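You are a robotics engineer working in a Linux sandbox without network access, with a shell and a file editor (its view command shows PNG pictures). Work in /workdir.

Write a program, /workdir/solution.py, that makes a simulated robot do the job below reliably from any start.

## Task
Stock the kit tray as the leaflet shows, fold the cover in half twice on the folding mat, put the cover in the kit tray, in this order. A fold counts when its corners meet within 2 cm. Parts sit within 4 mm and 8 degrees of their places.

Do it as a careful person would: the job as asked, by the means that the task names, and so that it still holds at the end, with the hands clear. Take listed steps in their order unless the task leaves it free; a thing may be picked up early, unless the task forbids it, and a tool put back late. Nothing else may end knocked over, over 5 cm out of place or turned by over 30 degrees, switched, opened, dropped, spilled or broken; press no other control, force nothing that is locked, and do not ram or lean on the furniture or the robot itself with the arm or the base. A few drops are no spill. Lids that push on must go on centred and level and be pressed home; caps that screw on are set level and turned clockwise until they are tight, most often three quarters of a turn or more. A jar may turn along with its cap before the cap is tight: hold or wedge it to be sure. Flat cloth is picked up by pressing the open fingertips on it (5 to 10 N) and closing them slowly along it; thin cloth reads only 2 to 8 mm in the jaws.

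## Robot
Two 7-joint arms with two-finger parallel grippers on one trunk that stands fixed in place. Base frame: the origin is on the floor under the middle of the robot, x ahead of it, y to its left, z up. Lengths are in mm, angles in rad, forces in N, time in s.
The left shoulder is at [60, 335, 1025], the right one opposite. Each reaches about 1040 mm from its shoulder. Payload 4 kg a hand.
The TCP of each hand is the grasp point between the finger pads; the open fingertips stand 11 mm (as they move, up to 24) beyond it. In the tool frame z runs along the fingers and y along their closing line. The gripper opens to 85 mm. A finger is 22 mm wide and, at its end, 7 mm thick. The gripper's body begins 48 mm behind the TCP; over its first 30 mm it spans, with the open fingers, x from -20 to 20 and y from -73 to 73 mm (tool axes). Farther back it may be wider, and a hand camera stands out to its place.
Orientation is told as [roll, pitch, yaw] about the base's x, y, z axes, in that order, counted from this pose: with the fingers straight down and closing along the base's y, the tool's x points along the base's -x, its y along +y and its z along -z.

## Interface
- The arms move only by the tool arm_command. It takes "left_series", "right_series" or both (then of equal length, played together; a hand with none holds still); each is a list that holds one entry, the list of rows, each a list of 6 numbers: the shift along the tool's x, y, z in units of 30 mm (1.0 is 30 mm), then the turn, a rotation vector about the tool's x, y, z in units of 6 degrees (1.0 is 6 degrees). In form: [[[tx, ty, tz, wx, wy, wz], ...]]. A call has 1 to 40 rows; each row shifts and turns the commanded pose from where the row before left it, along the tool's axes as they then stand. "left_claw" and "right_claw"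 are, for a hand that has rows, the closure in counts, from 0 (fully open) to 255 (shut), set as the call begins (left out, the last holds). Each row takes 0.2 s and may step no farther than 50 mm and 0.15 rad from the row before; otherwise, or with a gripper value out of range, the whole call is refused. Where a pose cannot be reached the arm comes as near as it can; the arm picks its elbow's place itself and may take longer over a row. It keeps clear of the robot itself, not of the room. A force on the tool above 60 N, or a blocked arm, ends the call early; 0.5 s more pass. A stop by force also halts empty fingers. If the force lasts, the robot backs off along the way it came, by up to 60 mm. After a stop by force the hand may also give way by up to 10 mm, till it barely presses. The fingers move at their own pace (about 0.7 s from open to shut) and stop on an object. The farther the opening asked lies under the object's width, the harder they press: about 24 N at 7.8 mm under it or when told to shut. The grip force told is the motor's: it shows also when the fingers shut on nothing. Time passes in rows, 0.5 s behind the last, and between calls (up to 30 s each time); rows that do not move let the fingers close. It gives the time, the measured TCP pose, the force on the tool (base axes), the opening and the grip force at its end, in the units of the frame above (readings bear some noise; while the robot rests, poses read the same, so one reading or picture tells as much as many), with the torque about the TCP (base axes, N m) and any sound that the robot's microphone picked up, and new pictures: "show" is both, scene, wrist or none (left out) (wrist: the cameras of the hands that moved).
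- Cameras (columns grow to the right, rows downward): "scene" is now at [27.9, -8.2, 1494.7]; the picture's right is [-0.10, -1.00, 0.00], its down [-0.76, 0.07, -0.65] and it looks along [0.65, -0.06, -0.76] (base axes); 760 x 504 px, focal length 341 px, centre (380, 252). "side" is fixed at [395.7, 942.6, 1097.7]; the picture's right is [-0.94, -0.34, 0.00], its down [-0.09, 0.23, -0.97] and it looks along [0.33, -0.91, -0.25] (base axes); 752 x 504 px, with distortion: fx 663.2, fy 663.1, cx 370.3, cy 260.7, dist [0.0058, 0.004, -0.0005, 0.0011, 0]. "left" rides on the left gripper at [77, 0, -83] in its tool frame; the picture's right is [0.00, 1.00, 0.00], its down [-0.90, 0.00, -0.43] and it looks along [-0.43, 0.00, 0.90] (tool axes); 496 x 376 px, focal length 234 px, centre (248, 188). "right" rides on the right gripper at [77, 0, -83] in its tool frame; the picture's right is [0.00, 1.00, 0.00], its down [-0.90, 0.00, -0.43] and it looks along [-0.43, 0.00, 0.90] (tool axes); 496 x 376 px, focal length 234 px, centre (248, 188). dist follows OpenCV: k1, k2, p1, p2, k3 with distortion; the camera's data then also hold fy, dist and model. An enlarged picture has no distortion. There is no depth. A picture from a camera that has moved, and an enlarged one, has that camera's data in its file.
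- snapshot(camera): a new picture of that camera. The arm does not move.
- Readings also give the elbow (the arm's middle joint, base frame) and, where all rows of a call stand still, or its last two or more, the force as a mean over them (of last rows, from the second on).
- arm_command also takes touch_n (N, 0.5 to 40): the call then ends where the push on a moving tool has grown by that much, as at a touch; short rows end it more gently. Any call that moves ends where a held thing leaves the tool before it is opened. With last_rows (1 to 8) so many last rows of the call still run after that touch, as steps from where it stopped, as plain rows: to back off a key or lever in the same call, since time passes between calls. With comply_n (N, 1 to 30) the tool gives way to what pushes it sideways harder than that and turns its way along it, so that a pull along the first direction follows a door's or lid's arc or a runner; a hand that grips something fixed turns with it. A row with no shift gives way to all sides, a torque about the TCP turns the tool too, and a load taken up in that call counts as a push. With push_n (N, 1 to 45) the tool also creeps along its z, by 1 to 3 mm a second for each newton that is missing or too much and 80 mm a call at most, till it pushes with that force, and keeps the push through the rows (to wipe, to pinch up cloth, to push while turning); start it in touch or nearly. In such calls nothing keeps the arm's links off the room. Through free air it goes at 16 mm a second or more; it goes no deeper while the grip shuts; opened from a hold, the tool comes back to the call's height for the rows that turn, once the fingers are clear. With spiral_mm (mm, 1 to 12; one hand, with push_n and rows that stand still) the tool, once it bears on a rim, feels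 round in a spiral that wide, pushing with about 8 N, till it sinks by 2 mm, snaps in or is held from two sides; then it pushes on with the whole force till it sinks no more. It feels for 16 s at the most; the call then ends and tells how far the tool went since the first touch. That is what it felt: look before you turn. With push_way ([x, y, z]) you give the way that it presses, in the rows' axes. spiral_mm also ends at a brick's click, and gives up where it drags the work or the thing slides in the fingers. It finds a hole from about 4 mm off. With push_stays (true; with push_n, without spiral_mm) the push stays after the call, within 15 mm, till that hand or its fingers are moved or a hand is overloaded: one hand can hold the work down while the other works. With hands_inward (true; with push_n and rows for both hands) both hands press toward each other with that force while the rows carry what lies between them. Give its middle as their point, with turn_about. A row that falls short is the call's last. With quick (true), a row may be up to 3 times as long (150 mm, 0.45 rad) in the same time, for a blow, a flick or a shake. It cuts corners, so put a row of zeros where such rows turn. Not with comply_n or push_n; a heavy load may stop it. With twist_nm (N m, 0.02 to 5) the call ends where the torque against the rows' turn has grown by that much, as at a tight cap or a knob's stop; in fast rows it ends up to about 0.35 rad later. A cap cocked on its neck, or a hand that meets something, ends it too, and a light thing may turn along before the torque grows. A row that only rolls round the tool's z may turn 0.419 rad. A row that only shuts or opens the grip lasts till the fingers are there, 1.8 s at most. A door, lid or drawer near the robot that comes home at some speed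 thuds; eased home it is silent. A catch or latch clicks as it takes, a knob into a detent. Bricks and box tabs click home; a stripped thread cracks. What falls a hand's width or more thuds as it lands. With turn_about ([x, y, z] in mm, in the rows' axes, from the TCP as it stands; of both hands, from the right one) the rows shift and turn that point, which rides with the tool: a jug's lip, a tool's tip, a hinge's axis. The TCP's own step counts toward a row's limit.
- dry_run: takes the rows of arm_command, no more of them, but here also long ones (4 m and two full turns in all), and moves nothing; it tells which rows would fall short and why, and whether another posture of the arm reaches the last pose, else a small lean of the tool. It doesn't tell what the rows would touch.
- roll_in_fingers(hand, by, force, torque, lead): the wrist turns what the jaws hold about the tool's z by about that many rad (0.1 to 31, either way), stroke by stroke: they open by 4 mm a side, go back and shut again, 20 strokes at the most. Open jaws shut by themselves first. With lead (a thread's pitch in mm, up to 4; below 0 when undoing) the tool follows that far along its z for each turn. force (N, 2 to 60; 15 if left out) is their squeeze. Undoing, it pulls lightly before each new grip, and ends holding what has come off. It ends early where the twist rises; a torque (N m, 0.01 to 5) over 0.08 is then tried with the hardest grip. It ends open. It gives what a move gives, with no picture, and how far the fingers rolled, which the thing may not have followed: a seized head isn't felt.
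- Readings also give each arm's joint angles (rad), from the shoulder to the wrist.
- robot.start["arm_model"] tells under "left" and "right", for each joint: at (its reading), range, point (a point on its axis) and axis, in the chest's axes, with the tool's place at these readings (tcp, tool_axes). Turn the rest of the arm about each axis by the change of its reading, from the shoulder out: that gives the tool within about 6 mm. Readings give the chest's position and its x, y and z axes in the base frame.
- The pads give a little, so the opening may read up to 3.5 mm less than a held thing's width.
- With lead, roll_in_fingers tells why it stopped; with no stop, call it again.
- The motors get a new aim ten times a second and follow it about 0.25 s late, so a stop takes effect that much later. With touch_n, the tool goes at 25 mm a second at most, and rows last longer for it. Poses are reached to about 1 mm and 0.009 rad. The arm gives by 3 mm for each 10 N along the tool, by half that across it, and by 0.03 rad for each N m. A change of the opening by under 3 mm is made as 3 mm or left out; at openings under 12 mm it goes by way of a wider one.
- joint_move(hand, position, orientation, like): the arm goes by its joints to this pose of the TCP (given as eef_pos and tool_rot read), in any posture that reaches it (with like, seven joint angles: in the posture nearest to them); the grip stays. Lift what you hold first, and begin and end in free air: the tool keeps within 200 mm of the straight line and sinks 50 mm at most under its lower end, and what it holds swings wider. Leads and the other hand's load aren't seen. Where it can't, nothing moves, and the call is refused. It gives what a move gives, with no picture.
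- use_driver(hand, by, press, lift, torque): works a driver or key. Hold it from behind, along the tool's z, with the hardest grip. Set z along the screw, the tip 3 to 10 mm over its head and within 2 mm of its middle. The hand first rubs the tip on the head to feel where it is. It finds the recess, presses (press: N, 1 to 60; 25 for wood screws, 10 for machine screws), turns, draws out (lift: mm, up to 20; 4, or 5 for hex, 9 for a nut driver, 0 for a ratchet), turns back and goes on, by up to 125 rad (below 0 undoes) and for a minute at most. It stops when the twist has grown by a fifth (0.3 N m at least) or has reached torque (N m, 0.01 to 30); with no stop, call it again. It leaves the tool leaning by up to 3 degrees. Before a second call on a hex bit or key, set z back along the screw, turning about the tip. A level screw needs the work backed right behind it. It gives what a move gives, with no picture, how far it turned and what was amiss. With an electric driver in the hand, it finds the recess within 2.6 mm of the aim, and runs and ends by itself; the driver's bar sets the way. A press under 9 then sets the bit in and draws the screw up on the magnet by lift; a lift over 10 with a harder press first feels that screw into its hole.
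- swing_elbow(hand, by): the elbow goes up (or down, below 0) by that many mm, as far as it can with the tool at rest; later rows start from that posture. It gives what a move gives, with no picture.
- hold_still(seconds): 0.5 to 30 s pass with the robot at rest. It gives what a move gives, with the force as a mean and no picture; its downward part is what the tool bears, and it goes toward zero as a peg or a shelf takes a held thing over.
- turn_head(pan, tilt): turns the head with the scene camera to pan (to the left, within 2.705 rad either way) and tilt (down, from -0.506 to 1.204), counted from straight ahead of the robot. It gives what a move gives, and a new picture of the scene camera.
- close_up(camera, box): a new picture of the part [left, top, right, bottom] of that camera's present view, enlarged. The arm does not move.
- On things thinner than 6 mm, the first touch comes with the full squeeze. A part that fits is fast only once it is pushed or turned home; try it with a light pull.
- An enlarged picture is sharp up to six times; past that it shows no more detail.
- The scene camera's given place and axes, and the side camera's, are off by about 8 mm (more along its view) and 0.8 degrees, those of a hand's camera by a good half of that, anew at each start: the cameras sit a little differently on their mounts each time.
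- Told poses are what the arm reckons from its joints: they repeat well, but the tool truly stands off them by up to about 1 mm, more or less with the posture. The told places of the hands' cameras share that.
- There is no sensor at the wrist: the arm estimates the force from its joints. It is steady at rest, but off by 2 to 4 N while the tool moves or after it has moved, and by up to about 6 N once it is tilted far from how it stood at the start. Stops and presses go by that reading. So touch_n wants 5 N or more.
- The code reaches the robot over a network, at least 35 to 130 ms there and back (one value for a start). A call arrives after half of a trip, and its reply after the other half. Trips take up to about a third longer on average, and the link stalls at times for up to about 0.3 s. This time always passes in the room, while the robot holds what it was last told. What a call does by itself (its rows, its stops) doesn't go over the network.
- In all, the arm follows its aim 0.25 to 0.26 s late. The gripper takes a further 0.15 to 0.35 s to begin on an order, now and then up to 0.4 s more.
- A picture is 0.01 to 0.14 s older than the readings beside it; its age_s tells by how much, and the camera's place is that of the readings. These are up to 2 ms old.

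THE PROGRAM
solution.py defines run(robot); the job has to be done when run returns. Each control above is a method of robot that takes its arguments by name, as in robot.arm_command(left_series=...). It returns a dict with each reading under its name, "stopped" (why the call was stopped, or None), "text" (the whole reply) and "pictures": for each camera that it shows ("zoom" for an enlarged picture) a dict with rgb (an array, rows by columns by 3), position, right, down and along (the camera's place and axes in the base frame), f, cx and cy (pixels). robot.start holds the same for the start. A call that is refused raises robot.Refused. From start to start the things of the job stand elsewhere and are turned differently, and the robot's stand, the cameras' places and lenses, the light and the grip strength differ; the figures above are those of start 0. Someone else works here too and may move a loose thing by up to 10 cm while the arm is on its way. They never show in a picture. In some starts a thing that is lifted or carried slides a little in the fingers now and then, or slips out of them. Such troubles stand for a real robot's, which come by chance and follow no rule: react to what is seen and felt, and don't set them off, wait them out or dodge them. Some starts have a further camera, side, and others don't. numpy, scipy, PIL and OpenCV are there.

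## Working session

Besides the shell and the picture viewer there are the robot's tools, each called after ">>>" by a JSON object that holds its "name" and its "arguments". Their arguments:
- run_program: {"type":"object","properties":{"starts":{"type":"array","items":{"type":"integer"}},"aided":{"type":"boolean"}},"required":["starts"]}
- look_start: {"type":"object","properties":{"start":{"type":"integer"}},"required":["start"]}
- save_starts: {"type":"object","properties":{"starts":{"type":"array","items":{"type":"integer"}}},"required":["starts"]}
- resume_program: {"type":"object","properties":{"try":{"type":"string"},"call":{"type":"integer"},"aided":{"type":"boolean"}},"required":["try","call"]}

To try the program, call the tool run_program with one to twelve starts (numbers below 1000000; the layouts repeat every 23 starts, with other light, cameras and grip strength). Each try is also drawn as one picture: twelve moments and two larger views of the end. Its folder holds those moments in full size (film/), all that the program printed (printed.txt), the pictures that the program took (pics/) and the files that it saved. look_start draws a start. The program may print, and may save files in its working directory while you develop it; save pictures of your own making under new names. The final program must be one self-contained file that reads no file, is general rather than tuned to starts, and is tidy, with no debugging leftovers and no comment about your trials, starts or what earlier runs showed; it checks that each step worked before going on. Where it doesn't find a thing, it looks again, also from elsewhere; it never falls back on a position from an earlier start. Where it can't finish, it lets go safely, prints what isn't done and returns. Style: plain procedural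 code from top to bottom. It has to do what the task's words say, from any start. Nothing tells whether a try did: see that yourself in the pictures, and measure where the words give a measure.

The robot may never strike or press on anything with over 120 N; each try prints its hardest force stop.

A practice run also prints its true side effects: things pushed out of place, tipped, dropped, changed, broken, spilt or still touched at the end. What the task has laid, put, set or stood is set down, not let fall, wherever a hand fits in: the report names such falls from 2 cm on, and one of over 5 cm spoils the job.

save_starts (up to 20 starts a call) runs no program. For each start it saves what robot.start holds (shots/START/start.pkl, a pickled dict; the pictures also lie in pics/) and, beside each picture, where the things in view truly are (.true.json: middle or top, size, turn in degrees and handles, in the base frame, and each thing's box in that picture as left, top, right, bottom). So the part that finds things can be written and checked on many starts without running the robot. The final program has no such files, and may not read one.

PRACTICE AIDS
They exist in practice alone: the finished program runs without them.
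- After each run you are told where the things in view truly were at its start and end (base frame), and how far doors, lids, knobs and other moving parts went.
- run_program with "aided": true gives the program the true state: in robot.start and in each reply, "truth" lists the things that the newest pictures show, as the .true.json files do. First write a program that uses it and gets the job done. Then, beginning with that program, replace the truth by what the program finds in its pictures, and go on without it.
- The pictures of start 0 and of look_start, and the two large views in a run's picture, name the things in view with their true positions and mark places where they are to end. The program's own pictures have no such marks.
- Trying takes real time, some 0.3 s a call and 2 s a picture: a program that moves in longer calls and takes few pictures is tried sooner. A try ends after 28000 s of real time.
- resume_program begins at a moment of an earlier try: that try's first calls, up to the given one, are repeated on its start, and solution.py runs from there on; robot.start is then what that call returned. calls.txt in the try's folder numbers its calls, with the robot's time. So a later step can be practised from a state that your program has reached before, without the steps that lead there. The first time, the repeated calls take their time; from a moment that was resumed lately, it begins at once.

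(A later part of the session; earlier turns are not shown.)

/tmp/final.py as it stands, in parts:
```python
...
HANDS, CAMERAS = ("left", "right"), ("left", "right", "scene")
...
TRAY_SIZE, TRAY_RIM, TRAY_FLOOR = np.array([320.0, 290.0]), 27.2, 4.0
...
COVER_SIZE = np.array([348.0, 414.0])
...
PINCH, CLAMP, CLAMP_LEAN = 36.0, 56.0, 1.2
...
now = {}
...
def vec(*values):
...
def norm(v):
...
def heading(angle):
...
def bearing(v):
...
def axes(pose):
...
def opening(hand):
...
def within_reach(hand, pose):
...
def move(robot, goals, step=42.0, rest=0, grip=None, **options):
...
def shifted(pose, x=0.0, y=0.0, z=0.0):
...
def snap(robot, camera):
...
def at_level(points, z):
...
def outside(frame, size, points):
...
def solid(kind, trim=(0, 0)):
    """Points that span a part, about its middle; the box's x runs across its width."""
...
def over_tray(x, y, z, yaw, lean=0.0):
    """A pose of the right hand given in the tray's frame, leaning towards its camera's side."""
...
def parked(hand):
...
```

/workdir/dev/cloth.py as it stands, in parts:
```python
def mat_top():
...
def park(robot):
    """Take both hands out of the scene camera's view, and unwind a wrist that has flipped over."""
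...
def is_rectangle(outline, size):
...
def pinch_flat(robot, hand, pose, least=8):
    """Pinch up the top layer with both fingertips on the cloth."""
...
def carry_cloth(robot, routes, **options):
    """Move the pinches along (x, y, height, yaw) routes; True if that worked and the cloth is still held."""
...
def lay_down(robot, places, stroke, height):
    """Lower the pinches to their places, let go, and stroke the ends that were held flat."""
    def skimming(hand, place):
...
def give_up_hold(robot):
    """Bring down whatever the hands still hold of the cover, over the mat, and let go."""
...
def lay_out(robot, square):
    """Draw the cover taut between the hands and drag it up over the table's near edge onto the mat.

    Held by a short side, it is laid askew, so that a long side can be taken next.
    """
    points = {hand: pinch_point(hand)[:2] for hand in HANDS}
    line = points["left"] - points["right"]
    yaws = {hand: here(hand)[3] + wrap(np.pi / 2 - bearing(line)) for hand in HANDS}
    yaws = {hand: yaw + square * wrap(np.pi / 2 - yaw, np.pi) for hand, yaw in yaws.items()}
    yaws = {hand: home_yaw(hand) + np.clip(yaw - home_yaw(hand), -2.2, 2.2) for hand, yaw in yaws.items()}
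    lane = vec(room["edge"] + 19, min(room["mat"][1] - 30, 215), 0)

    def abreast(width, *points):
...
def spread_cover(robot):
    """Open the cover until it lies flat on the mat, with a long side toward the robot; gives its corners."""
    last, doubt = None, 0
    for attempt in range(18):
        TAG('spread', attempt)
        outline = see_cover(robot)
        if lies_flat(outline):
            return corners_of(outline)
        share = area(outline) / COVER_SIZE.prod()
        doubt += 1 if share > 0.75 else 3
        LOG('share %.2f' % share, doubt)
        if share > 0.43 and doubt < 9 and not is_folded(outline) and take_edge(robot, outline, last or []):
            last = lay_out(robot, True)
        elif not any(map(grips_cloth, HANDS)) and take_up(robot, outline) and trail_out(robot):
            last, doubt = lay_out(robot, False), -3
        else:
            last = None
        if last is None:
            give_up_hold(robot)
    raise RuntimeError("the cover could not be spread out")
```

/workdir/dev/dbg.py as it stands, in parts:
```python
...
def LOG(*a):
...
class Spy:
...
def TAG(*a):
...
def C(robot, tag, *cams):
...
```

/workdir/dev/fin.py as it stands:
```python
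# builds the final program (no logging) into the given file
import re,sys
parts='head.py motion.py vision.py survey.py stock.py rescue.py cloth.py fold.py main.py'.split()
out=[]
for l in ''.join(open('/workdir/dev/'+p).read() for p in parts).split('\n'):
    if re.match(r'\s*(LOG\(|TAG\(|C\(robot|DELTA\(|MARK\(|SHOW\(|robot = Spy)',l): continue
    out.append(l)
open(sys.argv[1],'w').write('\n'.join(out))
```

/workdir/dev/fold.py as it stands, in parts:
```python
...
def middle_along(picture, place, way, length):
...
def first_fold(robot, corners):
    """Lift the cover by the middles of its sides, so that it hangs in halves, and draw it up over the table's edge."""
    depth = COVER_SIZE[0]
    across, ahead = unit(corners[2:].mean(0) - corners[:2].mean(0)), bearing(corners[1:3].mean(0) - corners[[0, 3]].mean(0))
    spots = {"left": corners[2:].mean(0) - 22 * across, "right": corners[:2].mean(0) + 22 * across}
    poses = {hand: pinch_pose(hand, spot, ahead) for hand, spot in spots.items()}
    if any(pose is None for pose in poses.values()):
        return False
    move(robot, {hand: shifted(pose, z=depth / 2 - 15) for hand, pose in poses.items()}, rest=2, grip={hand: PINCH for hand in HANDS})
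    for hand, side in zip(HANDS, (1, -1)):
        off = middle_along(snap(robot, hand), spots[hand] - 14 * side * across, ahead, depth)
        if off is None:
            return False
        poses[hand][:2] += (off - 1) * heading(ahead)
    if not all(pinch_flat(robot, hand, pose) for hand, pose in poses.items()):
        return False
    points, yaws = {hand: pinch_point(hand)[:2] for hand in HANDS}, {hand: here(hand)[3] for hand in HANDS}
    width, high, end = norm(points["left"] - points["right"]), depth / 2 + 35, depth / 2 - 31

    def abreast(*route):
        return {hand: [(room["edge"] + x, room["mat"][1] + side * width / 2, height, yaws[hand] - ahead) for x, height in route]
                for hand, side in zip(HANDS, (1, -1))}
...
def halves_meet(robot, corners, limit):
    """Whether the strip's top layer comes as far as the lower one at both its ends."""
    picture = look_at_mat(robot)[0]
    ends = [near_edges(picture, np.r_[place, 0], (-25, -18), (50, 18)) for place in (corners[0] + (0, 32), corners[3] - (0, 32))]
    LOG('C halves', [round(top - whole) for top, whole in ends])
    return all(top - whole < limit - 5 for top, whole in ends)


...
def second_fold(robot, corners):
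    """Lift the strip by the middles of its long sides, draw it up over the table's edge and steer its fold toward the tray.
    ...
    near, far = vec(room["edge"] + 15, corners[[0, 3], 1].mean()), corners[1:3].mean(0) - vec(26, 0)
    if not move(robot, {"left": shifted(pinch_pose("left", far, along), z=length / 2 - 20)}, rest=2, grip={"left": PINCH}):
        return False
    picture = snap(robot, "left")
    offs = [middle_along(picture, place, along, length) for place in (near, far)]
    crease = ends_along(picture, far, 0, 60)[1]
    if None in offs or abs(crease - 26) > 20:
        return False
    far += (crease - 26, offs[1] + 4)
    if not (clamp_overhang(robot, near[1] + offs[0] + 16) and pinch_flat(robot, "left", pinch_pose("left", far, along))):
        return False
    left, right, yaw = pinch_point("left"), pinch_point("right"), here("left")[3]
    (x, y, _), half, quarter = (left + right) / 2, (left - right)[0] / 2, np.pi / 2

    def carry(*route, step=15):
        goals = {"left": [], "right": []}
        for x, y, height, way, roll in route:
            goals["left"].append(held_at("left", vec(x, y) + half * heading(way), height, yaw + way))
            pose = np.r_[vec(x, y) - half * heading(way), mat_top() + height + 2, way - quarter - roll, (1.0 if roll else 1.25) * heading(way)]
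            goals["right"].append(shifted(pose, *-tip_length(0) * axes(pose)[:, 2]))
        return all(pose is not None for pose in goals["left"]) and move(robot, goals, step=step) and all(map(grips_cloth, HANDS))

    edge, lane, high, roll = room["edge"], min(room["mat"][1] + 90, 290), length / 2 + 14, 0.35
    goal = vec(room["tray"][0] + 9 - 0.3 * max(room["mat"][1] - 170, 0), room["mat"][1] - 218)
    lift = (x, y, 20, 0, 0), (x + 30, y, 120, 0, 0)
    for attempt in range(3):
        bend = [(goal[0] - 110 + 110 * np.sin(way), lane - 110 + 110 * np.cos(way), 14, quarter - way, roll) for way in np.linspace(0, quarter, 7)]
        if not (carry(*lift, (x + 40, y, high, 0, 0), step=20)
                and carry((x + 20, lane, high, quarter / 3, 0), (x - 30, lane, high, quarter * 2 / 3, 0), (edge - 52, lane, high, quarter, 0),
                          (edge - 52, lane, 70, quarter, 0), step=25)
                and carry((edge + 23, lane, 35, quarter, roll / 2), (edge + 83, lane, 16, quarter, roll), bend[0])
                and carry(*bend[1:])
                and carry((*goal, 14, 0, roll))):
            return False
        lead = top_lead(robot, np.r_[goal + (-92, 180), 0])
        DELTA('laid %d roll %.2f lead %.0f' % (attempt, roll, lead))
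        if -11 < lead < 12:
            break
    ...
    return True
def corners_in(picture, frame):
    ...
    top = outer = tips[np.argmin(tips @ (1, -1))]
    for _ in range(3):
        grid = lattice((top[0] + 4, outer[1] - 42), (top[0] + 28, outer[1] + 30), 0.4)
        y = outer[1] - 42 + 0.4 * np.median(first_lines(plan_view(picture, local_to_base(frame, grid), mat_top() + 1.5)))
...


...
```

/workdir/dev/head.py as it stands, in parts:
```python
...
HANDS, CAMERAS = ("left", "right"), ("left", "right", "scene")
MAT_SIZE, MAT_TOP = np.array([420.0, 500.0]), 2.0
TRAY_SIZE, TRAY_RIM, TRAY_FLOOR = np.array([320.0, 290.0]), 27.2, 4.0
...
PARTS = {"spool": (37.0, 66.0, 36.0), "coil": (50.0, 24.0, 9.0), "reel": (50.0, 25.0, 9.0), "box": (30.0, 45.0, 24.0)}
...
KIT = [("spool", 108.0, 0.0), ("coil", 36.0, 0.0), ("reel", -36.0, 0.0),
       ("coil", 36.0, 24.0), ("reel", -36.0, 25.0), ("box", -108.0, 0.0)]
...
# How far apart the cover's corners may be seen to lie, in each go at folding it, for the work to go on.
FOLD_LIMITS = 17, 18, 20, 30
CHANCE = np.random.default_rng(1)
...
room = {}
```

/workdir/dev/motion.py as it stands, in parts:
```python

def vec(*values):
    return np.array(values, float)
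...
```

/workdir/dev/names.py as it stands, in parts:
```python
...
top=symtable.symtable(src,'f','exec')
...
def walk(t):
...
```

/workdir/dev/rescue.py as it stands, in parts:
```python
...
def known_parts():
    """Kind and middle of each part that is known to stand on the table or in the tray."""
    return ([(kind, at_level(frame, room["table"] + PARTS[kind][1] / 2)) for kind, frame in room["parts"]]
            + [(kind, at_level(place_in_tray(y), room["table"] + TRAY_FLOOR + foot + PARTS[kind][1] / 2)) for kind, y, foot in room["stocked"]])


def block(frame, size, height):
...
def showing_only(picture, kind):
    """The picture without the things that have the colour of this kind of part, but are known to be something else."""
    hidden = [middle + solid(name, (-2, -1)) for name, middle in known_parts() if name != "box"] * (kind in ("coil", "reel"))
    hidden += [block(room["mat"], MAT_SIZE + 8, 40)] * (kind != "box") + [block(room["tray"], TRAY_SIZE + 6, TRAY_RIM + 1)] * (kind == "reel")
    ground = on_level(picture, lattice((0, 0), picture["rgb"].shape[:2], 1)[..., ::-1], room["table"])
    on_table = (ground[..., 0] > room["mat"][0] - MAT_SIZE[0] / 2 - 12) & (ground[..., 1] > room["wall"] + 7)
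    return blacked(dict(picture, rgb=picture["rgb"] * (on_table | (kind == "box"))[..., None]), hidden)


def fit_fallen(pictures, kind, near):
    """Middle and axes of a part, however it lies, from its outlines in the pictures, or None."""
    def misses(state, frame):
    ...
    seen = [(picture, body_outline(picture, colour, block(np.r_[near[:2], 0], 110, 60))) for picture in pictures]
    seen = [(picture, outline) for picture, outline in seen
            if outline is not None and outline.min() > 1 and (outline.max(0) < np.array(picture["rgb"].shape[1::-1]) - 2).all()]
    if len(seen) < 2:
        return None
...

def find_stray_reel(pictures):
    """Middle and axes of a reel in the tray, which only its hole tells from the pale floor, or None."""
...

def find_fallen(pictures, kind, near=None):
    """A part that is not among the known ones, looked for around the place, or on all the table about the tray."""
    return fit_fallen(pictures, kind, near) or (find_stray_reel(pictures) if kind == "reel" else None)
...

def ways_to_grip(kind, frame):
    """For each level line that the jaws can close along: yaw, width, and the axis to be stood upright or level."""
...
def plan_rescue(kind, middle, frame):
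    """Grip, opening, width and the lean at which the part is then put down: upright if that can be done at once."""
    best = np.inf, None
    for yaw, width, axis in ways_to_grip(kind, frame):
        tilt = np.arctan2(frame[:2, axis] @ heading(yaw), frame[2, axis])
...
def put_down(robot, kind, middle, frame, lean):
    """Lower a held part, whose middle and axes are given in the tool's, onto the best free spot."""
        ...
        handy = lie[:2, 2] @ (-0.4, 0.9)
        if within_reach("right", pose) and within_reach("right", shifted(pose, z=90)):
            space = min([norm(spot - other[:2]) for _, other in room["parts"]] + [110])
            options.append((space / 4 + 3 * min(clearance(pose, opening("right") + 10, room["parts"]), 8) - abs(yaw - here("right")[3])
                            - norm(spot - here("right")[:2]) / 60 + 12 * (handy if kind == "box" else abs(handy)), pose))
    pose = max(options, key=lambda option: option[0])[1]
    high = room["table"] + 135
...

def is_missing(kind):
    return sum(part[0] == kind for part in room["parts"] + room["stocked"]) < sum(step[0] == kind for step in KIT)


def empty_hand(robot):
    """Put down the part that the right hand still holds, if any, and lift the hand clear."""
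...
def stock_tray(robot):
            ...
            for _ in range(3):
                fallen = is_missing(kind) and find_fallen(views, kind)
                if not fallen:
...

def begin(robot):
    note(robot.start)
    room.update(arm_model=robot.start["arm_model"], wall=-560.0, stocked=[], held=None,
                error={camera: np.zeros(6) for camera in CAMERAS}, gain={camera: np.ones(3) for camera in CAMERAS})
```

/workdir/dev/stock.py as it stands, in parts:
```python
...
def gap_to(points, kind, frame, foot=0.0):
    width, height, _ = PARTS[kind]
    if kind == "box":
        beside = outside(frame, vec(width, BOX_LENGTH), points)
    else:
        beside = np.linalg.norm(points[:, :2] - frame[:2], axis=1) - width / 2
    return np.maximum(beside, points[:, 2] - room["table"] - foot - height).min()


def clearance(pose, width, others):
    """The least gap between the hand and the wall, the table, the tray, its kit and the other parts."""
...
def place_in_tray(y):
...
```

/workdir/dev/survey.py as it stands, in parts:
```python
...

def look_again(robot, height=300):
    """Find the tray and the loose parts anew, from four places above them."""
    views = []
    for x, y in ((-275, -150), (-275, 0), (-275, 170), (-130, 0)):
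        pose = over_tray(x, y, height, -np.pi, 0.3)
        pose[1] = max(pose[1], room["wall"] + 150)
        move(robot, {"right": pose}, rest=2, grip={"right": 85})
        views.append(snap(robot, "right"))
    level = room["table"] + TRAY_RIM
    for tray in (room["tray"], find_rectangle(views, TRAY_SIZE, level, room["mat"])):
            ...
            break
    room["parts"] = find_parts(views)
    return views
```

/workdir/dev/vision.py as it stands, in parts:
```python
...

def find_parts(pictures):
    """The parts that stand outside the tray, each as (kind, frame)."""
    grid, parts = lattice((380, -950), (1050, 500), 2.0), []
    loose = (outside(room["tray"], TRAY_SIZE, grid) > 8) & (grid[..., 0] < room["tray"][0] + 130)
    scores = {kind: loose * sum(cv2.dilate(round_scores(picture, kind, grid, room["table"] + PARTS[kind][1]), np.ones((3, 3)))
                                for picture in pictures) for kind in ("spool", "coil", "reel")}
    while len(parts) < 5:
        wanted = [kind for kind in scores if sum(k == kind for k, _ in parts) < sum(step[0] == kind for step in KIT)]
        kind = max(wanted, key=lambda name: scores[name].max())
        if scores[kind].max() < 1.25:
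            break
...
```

```bash
cd /workdir/dev; mkdir -p v055; cp head.py motion.py vision.py survey.py stock.py rescue.py cloth.py fold.py main.py v055/
cat > /tmp/ed.py <<'E'
import re
def sub(f,*pairs):
    s=open('/workdir/dev/'+f).read()
    for a,b in zip(pairs[::2],pairs[1::2]):
        assert s.count(a)==1,(f,a,s.count(a))
        s=s.replace(a,b)
    open('/workdir/dev/'+f,'w').write(s)
def doc(f,**docs):
    s=open('/workdir/dev/'+f).read()
    for name,text in docs.items():
        m=re.search(r'^( *)def %s\(.*\):\n'%name,s,re.M); assert m,(f,name)
        assert not s[m.end():].lstrip().startswith('"""'),(f,name)
        s=s[:m.end()]+m[1]+'    """%s"""\n'%text+s[m.end():]
    open('/workdir/dev/'+f,'w').write(s)
def cut(f,name):
    s=open('/workdir/dev/'+f).read()
    s,n=re.subn(r'^def %s\(.*?\n\n\n'%name,'',s,count=1,flags=re.M|re.S); assert n==1
    open('/workdir/dev/'+f,'w').write(s)
E
cat > /tmp/e1.py <<'E'
import sys; sys.path.insert(0,'/tmp')
from ed import *
cut('rescue.py','find_stray_reel'); cut('rescue.py','find_fallen')
sub('rescue.py','def fit_fallen(pictures, kind, near):\n    """Middle and axes of a part, however it lies, from its outlines in the pictures, or None."""',
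 'def find_fallen(pictures, kind, near=None):\n    """Middle and axes of a part, however it lies, around the place or anywhere about the tray; or None."""',
 '''def is_missing(kind):
    return sum(part[0] == kind for part in room["parts"] + room["stocked"]) < sum(step[0] == kind for step in KIT)


''','',
 'fallen = is_missing(kind) and find_fallen','fallen = is_missing(kind, room["parts"]) and find_fallen')
sub('vision.py','''def find_parts(pictures):
    """The parts that stand outside the tray, each as (kind, frame)."""''','''def is_missing(kind, loose):
    """Whether the kit has more parts of this kind than these loose ones and those in the tray."""
    return sum(part[0] == kind for part in loose + room["stocked"]) < sum(step[0] == kind for step in KIT)


def find_parts(pictures):
    """The parts that stand on the table beside the tray and the mat, each as (kind, frame)."""''',
'''    loose = (outside(room["tray"], TRAY_SIZE, grid) > 8) & (grid[..., 0] < room["tray"][0] + 130)
''','''    loose = (outside(room["tray"], TRAY_SIZE, grid) > 8) & (outside(room["mat"], MAT_SIZE, grid) > -20)
    loose &= grid[..., 0] < room["tray"][0] + 150
''',
'''    while len(parts) < 5:
        wanted = [kind for kind in scores if sum(k == kind for k, _ in parts) < sum(step[0] == kind for step in KIT)]
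        kind = max(wanted, key=lambda name: scores[name].max())
''','''    while any(is_missing(kind, parts) for kind in scores):
        kind = max(scores, key=lambda name: scores[name].max() * is_missing(name, parts) - (not is_missing(name, parts)))
'''.replace("max(scores, key=lambda name: scores[name].max() * is_missing(name, parts) - (not is_missing(name, parts)))","max((name for name in scores if is_missing(name, parts)), key=lambda name: scores[name].max())"))
sub('survey.py','''def look_again(robot, height=300):
    """Find the tray and the loose parts anew, from four places above them."""
    views = []
    for x, y in ((-275, -150), (-275, 0), (-275, 170), (-130, 0)):
        pose = over_tray(x, y, height, -np.pi, 0.3)
        pose[1] = max(pose[1], room["wall"] + 150)
        move(robot, {"right": pose}, rest=2, grip={"right": 85})
        views.append(snap(robot, "right"))
    level''','''def look_down(robot, x, y, height):
    """A picture from the right hand over this place of the tray's frame."""
    pose = over_tray(x, y, height, -np.pi, 0.3)
    pose[1] = max(pose[1], room["wall"] + 150)
    move(robot, {"right": pose}, rest=2, grip={"right": 85})
    return snap(robot, "right")


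def look_again(robot, height=300):
    """Find the tray and the loose parts anew from above, and look farther around if a part is missing."""
    views = [look_down(robot, x, y, height) for x, y in ((-275, -150), (-275, 0), (-275, 170), (-130, 0))]
    level''',
'''    room["parts"] = find_parts(views)
    return views''','''    room["parts"] = find_parts(views)
    if any(is_missing(kind, room["parts"]) for kind in PARTS):
        views += [look_down(robot, x, y, 300) for x, y in ((-90, -170), (-60, 150), (-60, 260), (-250, 290))]
        room["parts"] = find_parts(views)
    return views''')
sub('fold.py','''    for hand, side in zip(HANDS, (1, -1)):
        off = middle_along(snap(robot, hand), spots[hand] - 14 * side * across, ahead, depth)
        if off is None:
            return False
        poses[hand][:2] += (off - 1) * heading(ahead)''','''    for hand, side, nearer in zip(HANDS, (1, -1), (1, 3.5)):
        off = middle_along(snap(robot, hand), spots[hand] - 14 * side * across, ahead, depth)
        if off is None:
            return False
        poses[hand][:2] += (off - nearer) * heading(ahead)''',
'offs[1] + 4)','offs[1] + 6)','if -11 < lead < 12:','if -11 < lead < 19:','top - whole < limit - 5','top - whole < limit - 6')
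sub('head.py','FOLD_LIMITS = 17, 18, 20, 30','FOLD_LIMITS = 19, 19, 20, 30')
E
python /tmp/e1.py; grep -n "is_missing\|find_fallen" *.py | grep -v "^t_\|^exp"; python fin.py /tmp/final.py; python names.py /tmp/final.py; awk 'length>130' /tmp/final.py | wc -l; awk 'length>120' /tmp/final.py | wc -l; python - <<'E'
import ast
t=ast.parse(open('/tmp/final.py').read())
print([ (f.name,len(f.body)) for f in ast.walk(t) if isinstance(f,ast.FunctionDef) and not ast.get_docstring(f)])
E
awk 'length>125 {print FNR": "$0}' /tmp/final.py
```

```text
rescue.py:44:def find_fallen(pictures, kind, near=None):
rescue.py:124:    found = find_fallen(views, kind, middle)
rescue.py:196:                fallen = is_missing(kind, room["parts"]) and find_fallen(views, kind)
survey.py:75:    if any(is_missing(kind, room["parts"]) for kind in PARTS):
vision.py:268:def is_missing(kind, loose):
vision.py:280:    while any(is_missing(kind, parts) for kind in scores):
vision.py:281:        kind = max((name for name in scores if is_missing(name, parts)), key=lambda name: scores[name].max())
unused local rest in move
unused local leg in move
unused local rows in stay
unused local cell in lattice
unused local z in agreement
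unused local z in find_rectangle
unused local raised in fit_rim
unused local span in fit_rim
unused local state in lambda
unused local trim in solid
unused local loose in find_parts
unused local grey in balance_colours
unused local grid in right_edge
unused local mat in survey
unused local table in survey
unused local robot in look_again
unused local height in look_again
unused local knuckle in hand_points
unused local way in carry_to
unused local near in stock_part
unused local heights in label_is_upright
unused local points in misses
unused local run in cover_outline
unused local local in corners_of
unused local stroke in lay_down
unused local skimming in lay_down
unused local middle in take_up
unused local last in take_edge
unused local square in lay_out
unused local width in abreast
unused local points in abreast
unused local side in abreast
unused local attempt in spread_cover
unused local route in abreast
unused local side in abreast
unused local picture in halves_meet
unused local attempt in second_fold
unused local inset in pinch_fold
unused local x in draw_into_bay
unused local y in draw_into_bay
unused globals ['run']
22
65
[('vec', 1), ('norm', 1), ('unit', 1), ('heading', 1), ('bearing', 1), ('wrap', 1), ('turn', 1), ('axes', 1), ('home_yaw', 1), ('measured', 1), ('here', 5), ('opening', 1), ('tip_length', 1), ('counts', 1), ('yaw_for', 1), ('forearm_way', 3), ('within_reach', 3), ('arm_frames', 4), ('follow', 2), ('elbow_sag', 5), ('rows_before_elbow_strays', 4), ('note', 3), ('rows_along', 3), ('move', 7), ('stay', 2), ('shifted', 1), ('camera_axes', 1), ('corrected', 3), ('snap', 1), ('zoom_on', 5), ('project', 2), ('sight_line', 2), ('on_level', 2), ('at_level', 2), ('colours_at', 2), ('lattice', 1), ('plan_view', 1), ('peak', 1), ('tint', 1), ('is_table',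 1), ('is_pale', 1), ('is_webbing', 1), ('is_red', 1), ('is_thread', 1), ('local_to_base', 2), ('base_to_local', 1), ('outside', 1), ('rim_misses', 3), ('ring_mean', 4), ('pixel_hull', 1), ('box_misses', 1), ('balance_colours', 3), ('parked', 1), ('face_head', 2), ('find_mat_and_tray', 6), ('gap_to', 3), ('place_in_tray', 1), ('placing_yaw', 3), ('close_on', 6), ('let_go', 3), ('stock_part', 7), ('block', 2), ('pitched', 1), ('free_spots', 1), ('stock_tray', 1), ('begin', 2), ('mat_top', 1), ('is_cover', 2), ('area', 1), ('cross', 1), ('see_cover', 2), ('is_rectangle', 3), ('is_folded', 1), ('grips_cloth', 1), ('pressing', 1), ('press_and_close', 4), ('pinch_once', 5), ('pinch_point', 2), ('lies_flat', 3), ('come_to_edge', 2), ('middle_along', 2), ('span_of', 1), ('run', 4), ('agreement', 3), ('light', 1), ('view', 1), ('rims', 1), ('hole_top', 1), ('misses', 3), ('misses', 3), ('skimming', 2), ('abreast', 1), ('abreast', 1), ('carry', 3)]
29:                        + [(PEG_ROW, y, 38, 1.5, 18) for y in (-126, -90)] + [(PEG_ROW, y, 4, 4, PEG_TOP) for y in (108, 36, -36)])
210:         count = max(min([count] + [sum(abs(pose[3] - here(hand)[3]) < 2.9 for pose in path) for hand, path in paths.items()]), 1)
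506:     scores = {kind: loose * sum(cv2.dilate(round_scores(picture, kind, grid, room["table"] + PARTS[kind][1]), np.ones((3, 3)))
616:     rights = [over_tray(*pose) for pose in ((-200, 110, 300, -1.57), (-265, -150, 300, -3.14, 0.3), (-200, 0, 170, -3.14, 0.25),
619:         move(robot, {"left": parked("left") if left is None else left, "right": right}, rest=2, grip={"left": 85, "right": 85})
620:         shots += [(hand, robot.snapshot(camera=hand)["pictures"][hand]) for hand in ("right", "left")[:1 + (left is not None)]]
902:             + [(kind, at_level(place_in_tray(y), room["table"] + TRAY_FLOOR + foot + PARTS[kind][1] / 2)) for kind, y, foot in room["stocked"]])
921:     hidden += [block(room["mat"], MAT_SIZE + 8, 40)] * (kind != "box") + [block(room["tray"], TRAY_SIZE + 6, TRAY_RIM + 1)] * (kind == "reel")
934:     colour, pictures = dict(spool=is_thread, coil=is_webbing, reel=is_pale, box=is_red)[kind], [showing_only(picture, kind) for picture in pictures]
941:             if outline is not None and outline.min() > 1 and (outline.max(0) < np.array(picture["rgb"].shape[1::-1]) - 2).all()]
944:     start = np.r_[np.median([on_level(picture, outline.mean(0), room["table"] + 25) for picture, outline in seen], axis=0), 0, 0, 0]
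946:     fit, frame = min(((least_squares(misses, start, args=(frame,), loss="cauchy", f_scale=1.5, x_scale=[1] * 3 + [0.03] * 3, max_nfev=30), frame)
977:         for lean, along, depth, spare in product((0, 0.3, -0.3, -0.6, -0.75, 0.8, 0.95), (0, -9, 9, -18, 18), (6, 0, -6), (18, 9)):
988:                 if -0.85 < last < 1 and cost < best[0] and within_reach("right", pose) and within_reach("right", shifted(pose, z=90)):
1029:             options.append((space / 4 + 3 * min(clearance(pose, opening("right") + 10, room["parts"]), 8) - abs(yaw - here("right")[3])
1034:     route = [lifted, shifted(lifted, y=max(0, room["wall"] + 150 - lifted[1])), shifted(pose, z=high - pose[2]), shifted(pose, z=18)]
1056:         put_down(robot, held["kind"], held["top"] - held["axes"][:, 2] * PARTS[held["kind"]][1] / 2, held["axes"], held["lean"])
1094:     return (tint(rgb, 0, 2) > 0.2 - 0.1 * glare) & (tint(rgb, 1, 2) > 0.14 - 0.05 * glare) & (abs(tint(rgb, 0, 1) - 0.09) < 0.19)
1101:     contours = cv2.findContours(cv2.morphologyEx(yellow, cv2.MORPH_OPEN, np.ones((3, 3))), cv2.RETR_EXTERNAL, cv2.CHAIN_APPROX_NONE)[0]
1145:     return zoom_on(robot, "scene", room["scene"], at_level([low, high, (low[0], high[1]), (high[0], low[1])], mat_top())), low, high
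1163:             note(robot.joint_move(hand=hand, position=parked(hand)[:3].tolist(), orientation=[0, 0, np.pi], like=EASY_JOINTS))
1212:     pose = reaching(hand, at_level(spot, mat_top() + 80), yaw_for(hand, closing), heading(closing + np.pi / 2), most=0.8, tip=tip_length(PINCH))
1248:     count, labels, stats, _ = cv2.connectedComponentsWithStats(cv2.morphologyEx(np.uint8(yellow), cv2.MORPH_OPEN, np.ones((3, 3))))
1291:     return pose is not None and move(robot, {hand: shifted(pose, z=80)}, grip={hand: PINCH}) and pinch_flat(robot, hand, pose, 6.5)
1347:     if not (move(robot, {hand: skimming(hand, place) for hand, place in places.items()}, step=10) and all(map(grips_cloth, places))):
1362:             carry_cloth(robot, {hand: [(*point[:2], 350, yaw), (x, y - 60, 480, yaw), (x, y - 60, 400, yaw), (x, y + 60, 30, yaw)]})
1375:     costs = [plan["cost"] + tip["flaw"] + 1.5 * max(tip["outward"] @ unit(middle), 0) * (tip["flaw"] > 1) for plan, tip in zip(plans, tips)]
1454:     return list(places.values()) if all(map(grips_cloth, HANDS)) and lay_down(robot, places, 36 * heading(lane[2]), 5) else None
1562:     move(robot, {hand: shifted(pose, z=depth / 2 - 15) for hand, pose in poses.items()}, rest=2, grip={hand: PINCH for hand in HANDS})
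1574:         return {hand: [(room["edge"] + x, room["mat"][1] + side * width / 2, height, yaws[hand] - ahead) for x, height in route]
1577:     if not (carry_cloth(robot, {hand: [(*points[hand], height, yaws[hand]) for height in (100, high)] for hand in HANDS}, step=20)
1589:     ends = [near_edges(picture, np.r_[place, 0], (-25, -18), (50, 18)) for place in (corners[0] + (0, 32), corners[3] - (0, 32))]
1638:             pose = np.r_[vec(x, y) - half * heading(way), mat_top() + height + 2, way - quarter - roll, (1.0 if roll else 1.25) * heading(way)]
1640:         return all(pose is not None for pose in goals["left"]) and move(robot, goals, step=step) and all(map(grips_cloth, HANDS))
1646:         bend = [(goal[0] - 110 + 110 * np.sin(way), lane - 110 + 110 * np.cos(way), 14, quarter - way, roll) for way in np.linspace(0, quarter, 7)]
1648:                 and carry((x + 20, lane, high, quarter / 3, 0), (x - 30, lane, high, quarter * 2 / 3, 0), (edge - 52, lane, high, quarter, 0),
1722:     stations = [(0.25, rim + 65, 34), (0.2, rim + 35, 42), (0.1, rim - 30, 42), (0, rim - 110, 25), (0, -62, 16), (0, -82, 14)]
1772:     if not (is_rectangle(outline, COVER_SIZE / (2, 1)) and halves_meet(robot, corners, limit) and second_fold(robot, corners)):
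1807:     steps = [(survey, "finding the things"), (stock_tray, "stocking the kit tray"), (pack_cover, "folding the cover and putting it in the tray")]
```

```bash
cd /workdir/dev; cat > /tmp/e2.py <<'E'
import sys; sys.path.insert(0,'/tmp')
from ed import *
sub('motion.py','def vec(*values):','# Arm motion\n\ndef vec(*values):') if 'def vec' in open('/workdir/dev/motion.py').read() else None
doc('motion.py',axes="The tool's x, y and z, as columns, at a hand pose.",
 measured="Place and axes of the tool as last read.",
 here="The hand's pose as last read, with its yaw counted on past full turns.",
 tip_length="How far the fingertips stand beyond the TCP at this opening.",
 yaw_for="The yaw with the least wrist turn at which the jaws close along this bearing.",
 forearm_way="The forearm's direction when the wrist is at this place and the elbow is up.",
 arm_frames="The tool's place and axes, and each joint's point and axis, at these joint angles.",
 follow="The joint angles that the arm will have when it has gone on to a nearby pose.",
 elbow_sag="How far the elbow hangs under its highest place, and where it is.",
 rows_before_elbow_strays="How many poses of the path can be run before the elbow sinks too low or comes near the wall.",
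 note="Keep the readings of a reply.",
 rows_along="The rows of arm_command that lead through these poses.",
 move="Move the hands through their poses, raising an elbow on the way if need be. True if they arrived.",
 stay="Rest for some rows, while the jaws move or the fingers press.")
sub('motion.py','''        count = max(min([count] + [sum(abs(pose[3] - here(hand)[3]) < 2.9 for pose in path) for hand, path in paths.items()]), 1)
''','''        half_turns = [sum(abs(pose[3] - here(hand)[3]) < 2.9 for pose in path) for hand, path in paths.items()]
        count = max(min(count, *half_turns), 1)
''')
doc('vision.py',corrected="The picture with its camera shifted (mm) and turned (mrad) along its own axes.",
 zoom_on="A new, enlarged picture of the part of this one that shows the points.",
 on_level="Where the sight lines through these pixels meet the level z.",
 lattice="An array of evenly spaced points from low to high.",
 plan_view="The colours that the picture shows at the grid's points on the level z.",
 tint="How far one colour channel outweighs another, whatever the brightness.",
 outside="How far points lie outside a rectangle; below 0 inside it.",
 rim_misses="How far the marked edge points lie from the rectangle's sides.",
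 ring_mean="The image's mean over a ring around each of its cells.",
 balance_colours="Set each camera's gains so that the mat and the tray come out grey.")
doc('survey.py',find_mat_and_tray="Place the table, the mat and the tray roughly; True if they were found.")
sub('survey.py','''        move(robot, {"left": parked("left") if left is None else left, "right": right}, rest=2, grip={"left": 85, "right": 85})
        shots += [(hand, robot.snapshot(camera=hand)["pictures"][hand]) for hand in ("right", "left")[:1 + (left is not None)]]
''','''        poses = {"left": parked("left") if left is None else left, "right": right}
        move(robot, poses, rest=2, grip={"left": 85, "right": 85})
        for hand in ["right"] if left is None else ["right", "left"]:
            shots.append((hand, robot.snapshot(camera=hand)["pictures"][hand]))
''')
doc('stock.py',gap_to="The least gap between the points and a part that stands this high over the table.",
 placing_yaw="The yaw at which the hand has room to put this part in its place.",
 close_on="Go down on a part and close the jaws; True if they hold something of its width.",
 stock_part="Take a part of this kind from the table to its place; True if it is seated, and still to be let go.")
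doc('rescue.py',block="The corners of a block that stands on the table.",
 pitched="A pose that leans toward the hand camera's side.",
 stock_tray="Put the parts in, in the leaflet's order; after a miss, look again and set up what has fallen.")
sub('rescue.py','''    return ([(kind, at_level(frame, room["table"] + PARTS[kind][1] / 2)) for kind, frame in room["parts"]]
            + [(kind, at_level(place_in_tray(y), room["table"] + TRAY_FLOOR + foot + PARTS[kind][1] / 2)) for kind, y, foot in room["stocked"]])
''','''    parts = [(kind, frame, 0) for kind, frame in room["parts"]]
    parts += [(kind, place_in_tray(y), TRAY_FLOOR + foot) for kind, y, foot in room["stocked"]]
    return [(kind, at_level(frame, room["table"] + foot + PARTS[kind][1] / 2)) for kind, frame, foot in parts]
''',
'''    hidden = [middle + solid(name, (-2, -1)) for name, middle in known_parts() if name != "box"] * (kind in ("coil", "reel"))
    hidden += [block(room["mat"], MAT_SIZE + 8, 40)] * (kind != "box") + [block(room["tray"], TRAY_SIZE + 6, TRAY_RIM + 1)] * (kind == "reel")
''','''    if kind == "box":
        return picture
    hidden = [block(room["mat"], MAT_SIZE + 8, 40)]
    if kind != "spool":
        hidden += [middle + solid(name, (-2, -1)) for name, middle in known_parts() if name != "box"]
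    if kind == "reel":
        hidden.append(block(room["tray"], TRAY_SIZE + 6, TRAY_RIM + 1))
''',
'''picture["rgb"] * (on_table | (kind == "box"))[..., None]), hidden)''','''picture["rgb"] * on_table[..., None]), hidden)''',
'''    colour, pictures = dict(spool=is_thread, coil=is_webbing, reel=is_pale, box=is_red)[kind], [showing_only(picture, kind) for picture in pictures]
''','''    colour = dict(spool=is_thread, coil=is_webbing, reel=is_pale, box=is_red)[kind]
    pictures = [showing_only(picture, kind) for picture in pictures]
''',
'''    seen = [(picture, outline) for picture, outline in seen
            if outline is not None and outline.min() > 1 and (outline.max(0) < np.array(picture["rgb"].shape[1::-1]) - 2).all()]
''','''    seen = [(picture, outline) for picture, outline in seen if outline is not None and outline.min() > 1
            and (outline.max(0) < np.array(picture["rgb"].shape[1::-1]) - 2).all()]
''',
'''    start = np.r_[np.median([on_level(picture, outline.mean(0), room["table"] + 25) for picture, outline in seen], axis=0), 0, 0, 0]
''','''    middle = np.median([on_level(picture, outline.mean(0), room["table"] + 25) for picture, outline in seen], axis=0)
''',
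'''    fit, frame = min(((least_squares(misses, start, args=(frame,), loss="cauchy", f_scale=1.5, x_scale=[1] * 3 + [0.03] * 3, max_nfev=30), frame)
                      for frame in frames), key=lambda entry: entry[0].cost)
''','''    fits = [least_squares(misses, np.r_[middle, 0, 0, 0], args=(frame,), loss="cauchy", f_scale=1.5,
                          x_scale=[1] * 3 + [0.03] * 3, max_nfev=30) for frame in frames]
    fit, frame = min(zip(fits, frames), key=lambda entry: entry[0].cost)
''',
'''        for lean, along, depth, spare in product((0, 0.3, -0.3, -0.6, -0.75, 0.8, 0.95), (0, -9, 9, -18, 18), (6, 0, -6), (18, 9)):
''','''        for lean, along, depth, spare in product(leans, (0, -9, 9, -18, 18), (6, 0, -6), (18, 9)):
''',
'''    best = np.inf, None
    for yaw, width, axis''','''    best, leans = (np.inf, None), (0, 0.3, -0.3, -0.6, -0.75, 0.8, 0.95)
    for yaw, width, axis''',
'''cost < best[0] and within_reach("right", pose) and within_reach("right", shifted(pose, z=90)):''','''cost < best[0] and reached_from_above(pose):''',
'''        if within_reach("right", pose) and within_reach("right", shifted(pose, z=90)):
            space = min([norm(spot - other[:2]) for _, other in room["parts"]] + [110])
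            options.append((space / 4 + 3 * min(clearance(pose, opening("right") + 10, room["parts"]), 8) - abs(yaw - here("right")[3])
                            - norm(spot - here("right")[:2]) / 60 + 12 * (handy if kind == "box" else abs(handy)), pose))
''','''        if reached_from_above(pose):
            space = min([norm(spot - other[:2]) for _, other in room["parts"]] + [110])
            gap = min(clearance(pose, opening("right") + 10, room["parts"]), 8)
            way = abs(yaw - here("right")[3]) + norm(spot - here("right")[:2]) / 60
            options.append((space / 4 + 3 * gap - way + 12 * (handy if kind == "box" else abs(handy)), pose))
''',
'''def ways_to_grip(kind, frame):''','''def reached_from_above(pose):
    return within_reach("right", pose) and within_reach("right", shifted(pose, z=90))


def ways_to_grip(kind, frame):''',
'''        put_down(robot, held["kind"], held["top"] - held["axes"][:, 2] * PARTS[held["kind"]][1] / 2, held["axes"], held["lean"])
''','''        middle = held["top"] - held["axes"][:, 2] * PARTS[held["kind"]][1] / 2
        put_down(robot, held["kind"], middle, held["axes"], held["lean"])
''')
doc('cloth.py',is_rectangle="Whether the outline is about that of a rectangle of this size.",
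 pressing="The options that press the fingers straight down with this force.",
 press_and_close="Press the open fingertips on the cloth and close them; True if they hold some of it.",
 pinch_once="One try at the planned spot: whether the hand holds cloth, or None if it did not get there.",
 pinch_point="Where the closed fingertips are.",
 lies_flat="Whether the cover lies open and square to the table, with a long side toward the robot.")
sub('cloth.py','''    return (tint(rgb, 0, 2) > 0.2 - 0.1 * glare) & (tint(rgb, 1, 2) > 0.14 - 0.05 * glare) & (abs(tint(rgb, 0, 1) - 0.09) < 0.19)
''','''    yellow = (tint(rgb, 0, 2) > 0.2 - 0.1 * glare) & (tint(rgb, 1, 2) > 0.14 - 0.05 * glare)
    return yellow & (abs(tint(rgb, 0, 1) - 0.09) < 0.19)
''',
'''    contours = cv2.findContours(cv2.morphologyEx(yellow, cv2.MORPH_OPEN, np.ones((3, 3))), cv2.RETR_EXTERNAL, cv2.CHAIN_APPROX_NONE)[0]
''','''    yellow = cv2.morphologyEx(yellow, cv2.MORPH_OPEN, np.ones((3, 3)))
    contours = cv2.findContours(yellow, cv2.RETR_EXTERNAL, cv2.CHAIN_APPROX_NONE)[0]
''',
'''    return zoom_on(robot, "scene", room["scene"], at_level([low, high, (low[0], high[1]), (high[0], low[1])], mat_top())), low, high
''','''    region = at_level([low, high, (low[0], high[1]), (high[0], low[1])], mat_top())
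    return zoom_on(robot, "scene", room["scene"], region), low, high
''',
'''    count, labels, stats, _ = cv2.connectedComponentsWithStats(cv2.morphologyEx(np.uint8(yellow), cv2.MORPH_OPEN, np.ones((3, 3))))
''','''    yellow = cv2.morphologyEx(np.uint8(yellow), cv2.MORPH_OPEN, np.ones((3, 3)))
    count, labels, stats, _ = cv2.connectedComponentsWithStats(yellow)
''',
'''    return pose is not None and move(robot, {hand: shifted(pose, z=80)}, grip={hand: PINCH}) and pinch_flat(robot, hand, pose, 6.5)
''','''    if pose is None or not move(robot, {hand: shifted(pose, z=80)}, grip={hand: PINCH}):
        return False
    return pinch_flat(robot, hand, pose, 6.5)
''',
'''    if not (move(robot, {hand: skimming(hand, place) for hand, place in places.items()}, step=10) and all(map(grips_cloth, places))):
''','''    poses = {hand: skimming(hand, place) for hand, place in places.items()}
    if not (move(robot, poses, step=10) and all(map(grips_cloth, places))):
''',
'''            carry_cloth(robot, {hand: [(*point[:2], 350, yaw), (x, y - 60, 480, yaw), (x, y - 60, 400, yaw), (x, y + 60, 30, yaw)]})
''','''            route = (*point[:2], 350), (x, y - 60, 480), (x, y - 60, 400), (x, y + 60, 30)
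            carry_cloth(robot, {hand: [(*station, yaw) for station in route]})
''',
'''    return list(places.values()) if all(map(grips_cloth, HANDS)) and lay_down(robot, places, 36 * heading(lane[2]), 5) else None
''','''    laid = all(map(grips_cloth, HANDS)) and lay_down(robot, places, 36 * heading(lane[2]), 5)
    return list(places.values()) if laid else None
''',
'''    for attempt in range(18):
        TAG('spread', attempt)''','''    for _ in range(18):
        TAG('spread', _)''',
'''    Held by a short side, it is laid askew, so that a long side can be taken next.
''','''    Held by a short side, it is laid askew, so that a long side can be taken next. Gives the two places where
    the hands let go, or None.
''')
doc('fold.py',come_to_edge="Bring the right hand, nearly level and open, in front of the table's edge and just under its top.",
 middle_along="How far along the line the cover's middle lies, or None if the cover is not about this long there.",
 carry="Move the line between the hands through (x, y, height, bearing, right hand's roll).")
sub('fold.py','''            pose = np.r_[vec(x, y) - half * heading(way), mat_top() + height + 2, way - quarter - roll, (1.0 if roll else 1.25) * heading(way)]
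''','''            lean = (1.0 if roll else 1.25) * heading(way)
            pose = np.r_[vec(x, y) - half * heading(way), mat_top() + height + 2, way - quarter - roll, lean]
''',
'''        return all(pose is not None for pose in goals["left"]) and move(robot, goals, step=step) and all(map(grips_cloth, HANDS))
''','''        reached = all(pose is not None for pose in goals["left"]) and move(robot, goals, step=step)
        return reached and all(map(grips_cloth, HANDS))
''',
'''    for attempt in range(3):
        bend =''','''    for _ in range(3):
        bend =''','''% (attempt, roll, lead))''','''% (_, roll, lead))''',
'''    if not (is_rectangle(outline, COVER_SIZE / (2, 1)) and halves_meet(robot, corners, limit) and second_fold(robot, corners)):
        return None
''','''    if not (is_rectangle(outline, COVER_SIZE / (2, 1)) and halves_meet(robot, corners, limit)):
        return None
    if not second_fold(robot, corners):
        return None
''')
open('/workdir/dev/main.py','w').write('''

def begin(robot):
    """Take the first readings, and start with nothing known of the room."""
    now.clear()
    room.clear()
    note(robot.start)
    room.update(arm_model=robot.start["arm_model"], stocked=[], held=None,
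                error={camera: np.zeros(6) for camera in CAMERAS}, gain={camera: np.ones(3) for camera in CAMERAS})


def stand_down(robot):
    """Let go of whatever is still held, and take the hands clear."""
    try:
        if room["held"]:
            empty_hand(robot)
        give_up_hold(robot)
        park(robot)
    except robot.Refused as trouble:
        print("The hands could not be parked: %s" % trouble)


def run(robot):
    """Do the steps in their order; if one cannot be done, say what is left and stop safely."""
    robot = Spy(robot)
    begin(robot)
    steps = [(survey, "finding the things"), (stock_tray, "stocking the kit tray"),
             (pack_cover, "folding the cover and putting it in the tray")]
    for index, (step, _) in enumerate(steps):
        try:
            step(robot)
            LOG('ROOM', {k: v for k, v in room.items() if k not in ('arm_model', 'scene')})
        except Exception as trouble:
            LOG('C not done', trouble, __import__('traceback').format_exc())
            print("Not done: %s (%s)." % (", ".join(name for _, name in steps[index:]), trouble))
            break
    if "mat" in room:
        stand_down(robot)
    C(robot, 'final', 'none')
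''')
E
python /tmp/e2.py; grep -n "def vec" *.py | head -3; python fin.py /tmp/final.py; python names.py /tmp/final.py | grep -v "unused local"; awk 'length>120 {print FNR": "$0}' /tmp/final.py
```

```text
motion.py:5:def vec(*values):
unused globals ['run']
28: TRAY_BLOCKS = np.array([(x, 0, 2, 145, TRAY_RIM) for x in (-158, -78, 158)] + [(0, y, 160, 2, TRAY_RIM) for y in (-143, 143)]
29:                        + [(PEG_ROW, y, 38, 1.5, 18) for y in (-126, -90)] + [(PEG_ROW, y, 4, 4, PEG_TOP) for y in (108, 36, -36)])
486:     """The convex outline, in pixels, of the largest patch of this colour within the solid that the window spans, or None."""
515:             fits.append(least_squares(lambda state: box_misses(picture, outline, at_level(state, z), turn(UP * state[2])),
532:     scores = {kind: loose * sum(cv2.dilate(round_scores(picture, kind, grid, room["table"] + PARTS[kind][1]), np.ones((3, 3)))
581:     room.update(error=dict(zip(CAMERAS, state[:18].reshape(3, 6))), mat=state[18:21], tray=state[21:24], table=state[24])
644:     rights = [over_tray(*pose) for pose in ((-200, 110, 300, -1.57), (-265, -150, 300, -3.14, 0.3), (-200, 0, 170, -3.14, 0.25),
695:     points += [(*radius * heading(angle), z) for z, radius in ((-80, 38), (-115, 40), (-150, 47), (-200, 47), (-310, 52))
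753:     return max(yaws, key=lambda yaw: min(clearance(grasp_pose(kind, place_in_tray(y), floor, yaw, lean, width), width + 7,
1043:     return local_to_base(room["tray"], [(-225, y) for y in range(-160, 240, 30)] + [(x, 215) for x in (-160, -120, -60)])
1050:         pose = pitched(at_level((middle[0] + x, max(middle[1] + y, room["wall"] + 110)), room["table"] + 170), -np.pi, lean)
1083:     route = [lifted, shifted(lifted, y=max(0, room["wall"] + 150 - lifted[1])), shifted(pose, z=high - pose[2]), shifted(pose, z=18)]
1207:         if outline is not None and (spare > 40 or (outline.min(0) > low + 3).all() and (outline.max(0) < high - 4).all()):
1217:             note(robot.joint_move(hand=hand, position=parked(hand)[:3].tolist(), orientation=[0, 0, np.pi], like=EASY_JOINTS))
1232:         points = outline[(first + np.int32(np.linspace(0.12, 0.88, 40) * ((last - first) % len(outline)))) % len(outline)]
1267:     pose = reaching(hand, at_level(spot, mat_top() + 80), yaw_for(hand, closing), heading(closing + np.pi / 2), most=0.8, tip=tip_length(PINCH))
1324:     return dict(push_n=float(force + np.clip(now[hand + "_force"][2], -2, 4)), push_way=(measured(hand)[1].T @ -UP).tolist())
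1439:     costs = [plan["cost"] + tip["flaw"] + 1.5 * max(tip["outward"] @ unit(middle), 0) * (tip["flaw"] > 1) for plan, tip in zip(plans, tips)]
1444:     """Hang the cover from the left hand and trail it over the mat; its last tip is a corner, which the right hand takes."""
1446:     if not carry_cloth(robot, {"left": [(*pinch_point("left")[:2], 150, here("left")[3]), (x, y + 40, 560, np.pi)]}, rest=4):
1501:         return {hand: [(*local_to_base(lane, (x, side * width / 2)), height, yaws[hand] + lane[2]) for x, height in points]
1560:     route = [lip_pose(x - 20, max(y - 150, -30), 120, CLAMP), lip_pose(x - 10, y, 20, CLAMP), lip_pose(x, y, -26, CLAMP)]
1575:     move(robot, {"right": [lip_pose(near - 70, y, -26, CLAMP), lip_pose(near - 80, y - 50, 120, CLAMP), parked("right")]})
1599:     """The x at which the top layer, and that at which the whole cover, ends toward the robot in this box of the frame."""
1617:     pose = np.r_[at_level(local_to_base(frame, (-40, 75)), mat_top() + 200), home_yaw(hand) + np.pi / 2 + frame[2], 0, 0]
1626:     across, ahead = unit(corners[2:].mean(0) - corners[:2].mean(0)), bearing(corners[1:3].mean(0) - corners[[0, 3]].mean(0))
1631:     move(robot, {hand: shifted(pose, z=depth / 2 - 15) for hand, pose in poses.items()}, rest=2, grip={hand: PINCH for hand in HANDS})
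1643:         return {hand: [(room["edge"] + x, room["mat"][1] + side * width / 2, height, yaws[hand] - ahead) for x, height in route]
1646:     if not (carry_cloth(robot, {hand: [(*points[hand], height, yaws[hand]) for height in (100, high)] for hand in HANDS}, step=20)
1658:     ends = [near_edges(picture, np.r_[place, 0], (-25, -18), (50, 18)) for place in (corners[0] + (0, 32), corners[3] - (0, 32))]
1675:             and move(robot, {"right": [lip_pose(x + dx, y, z, CLAMP) for dx, z in ((0, -26), (0, 9), (4, 11))]}, step=8)):
1684:     """Lift the strip by the middles of its long sides, draw it up over the table's edge and steer its fold toward the tray.
1690:     if not move(robot, {"left": shifted(pinch_pose("left", far, along), z=length / 2 - 20)}, rest=2, grip={"left": PINCH}):
1698:     if not (clamp_overhang(robot, near[1] + offs[0] + 16) and pinch_flat(robot, "left", pinch_pose("left", far, along))):
1718:         bend = [(goal[0] - 110 + 110 * np.sin(way), lane - 110 + 110 * np.cos(way), 14, quarter - way, roll) for way in np.linspace(0, quarter, 7)]
1720:                 and carry((x + 20, lane, high, quarter / 3, 0), (x - 30, lane, high, quarter * 2 / 3, 0), (edge - 52, lane, high, quarter, 0),
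1744:         y = outer[1] - 42 + 0.4 * np.median(first_lines(plan_view(picture, local_to_base(frame, grid), mat_top() + 1.5)))
1794:     stations = [(0.25, rim + 65, 34), (0.2, rim + 35, 42), (0.1, rim - 30, 42), (0, rim - 110, 25), (0, -62, 16), (0, -82, 14)]
```

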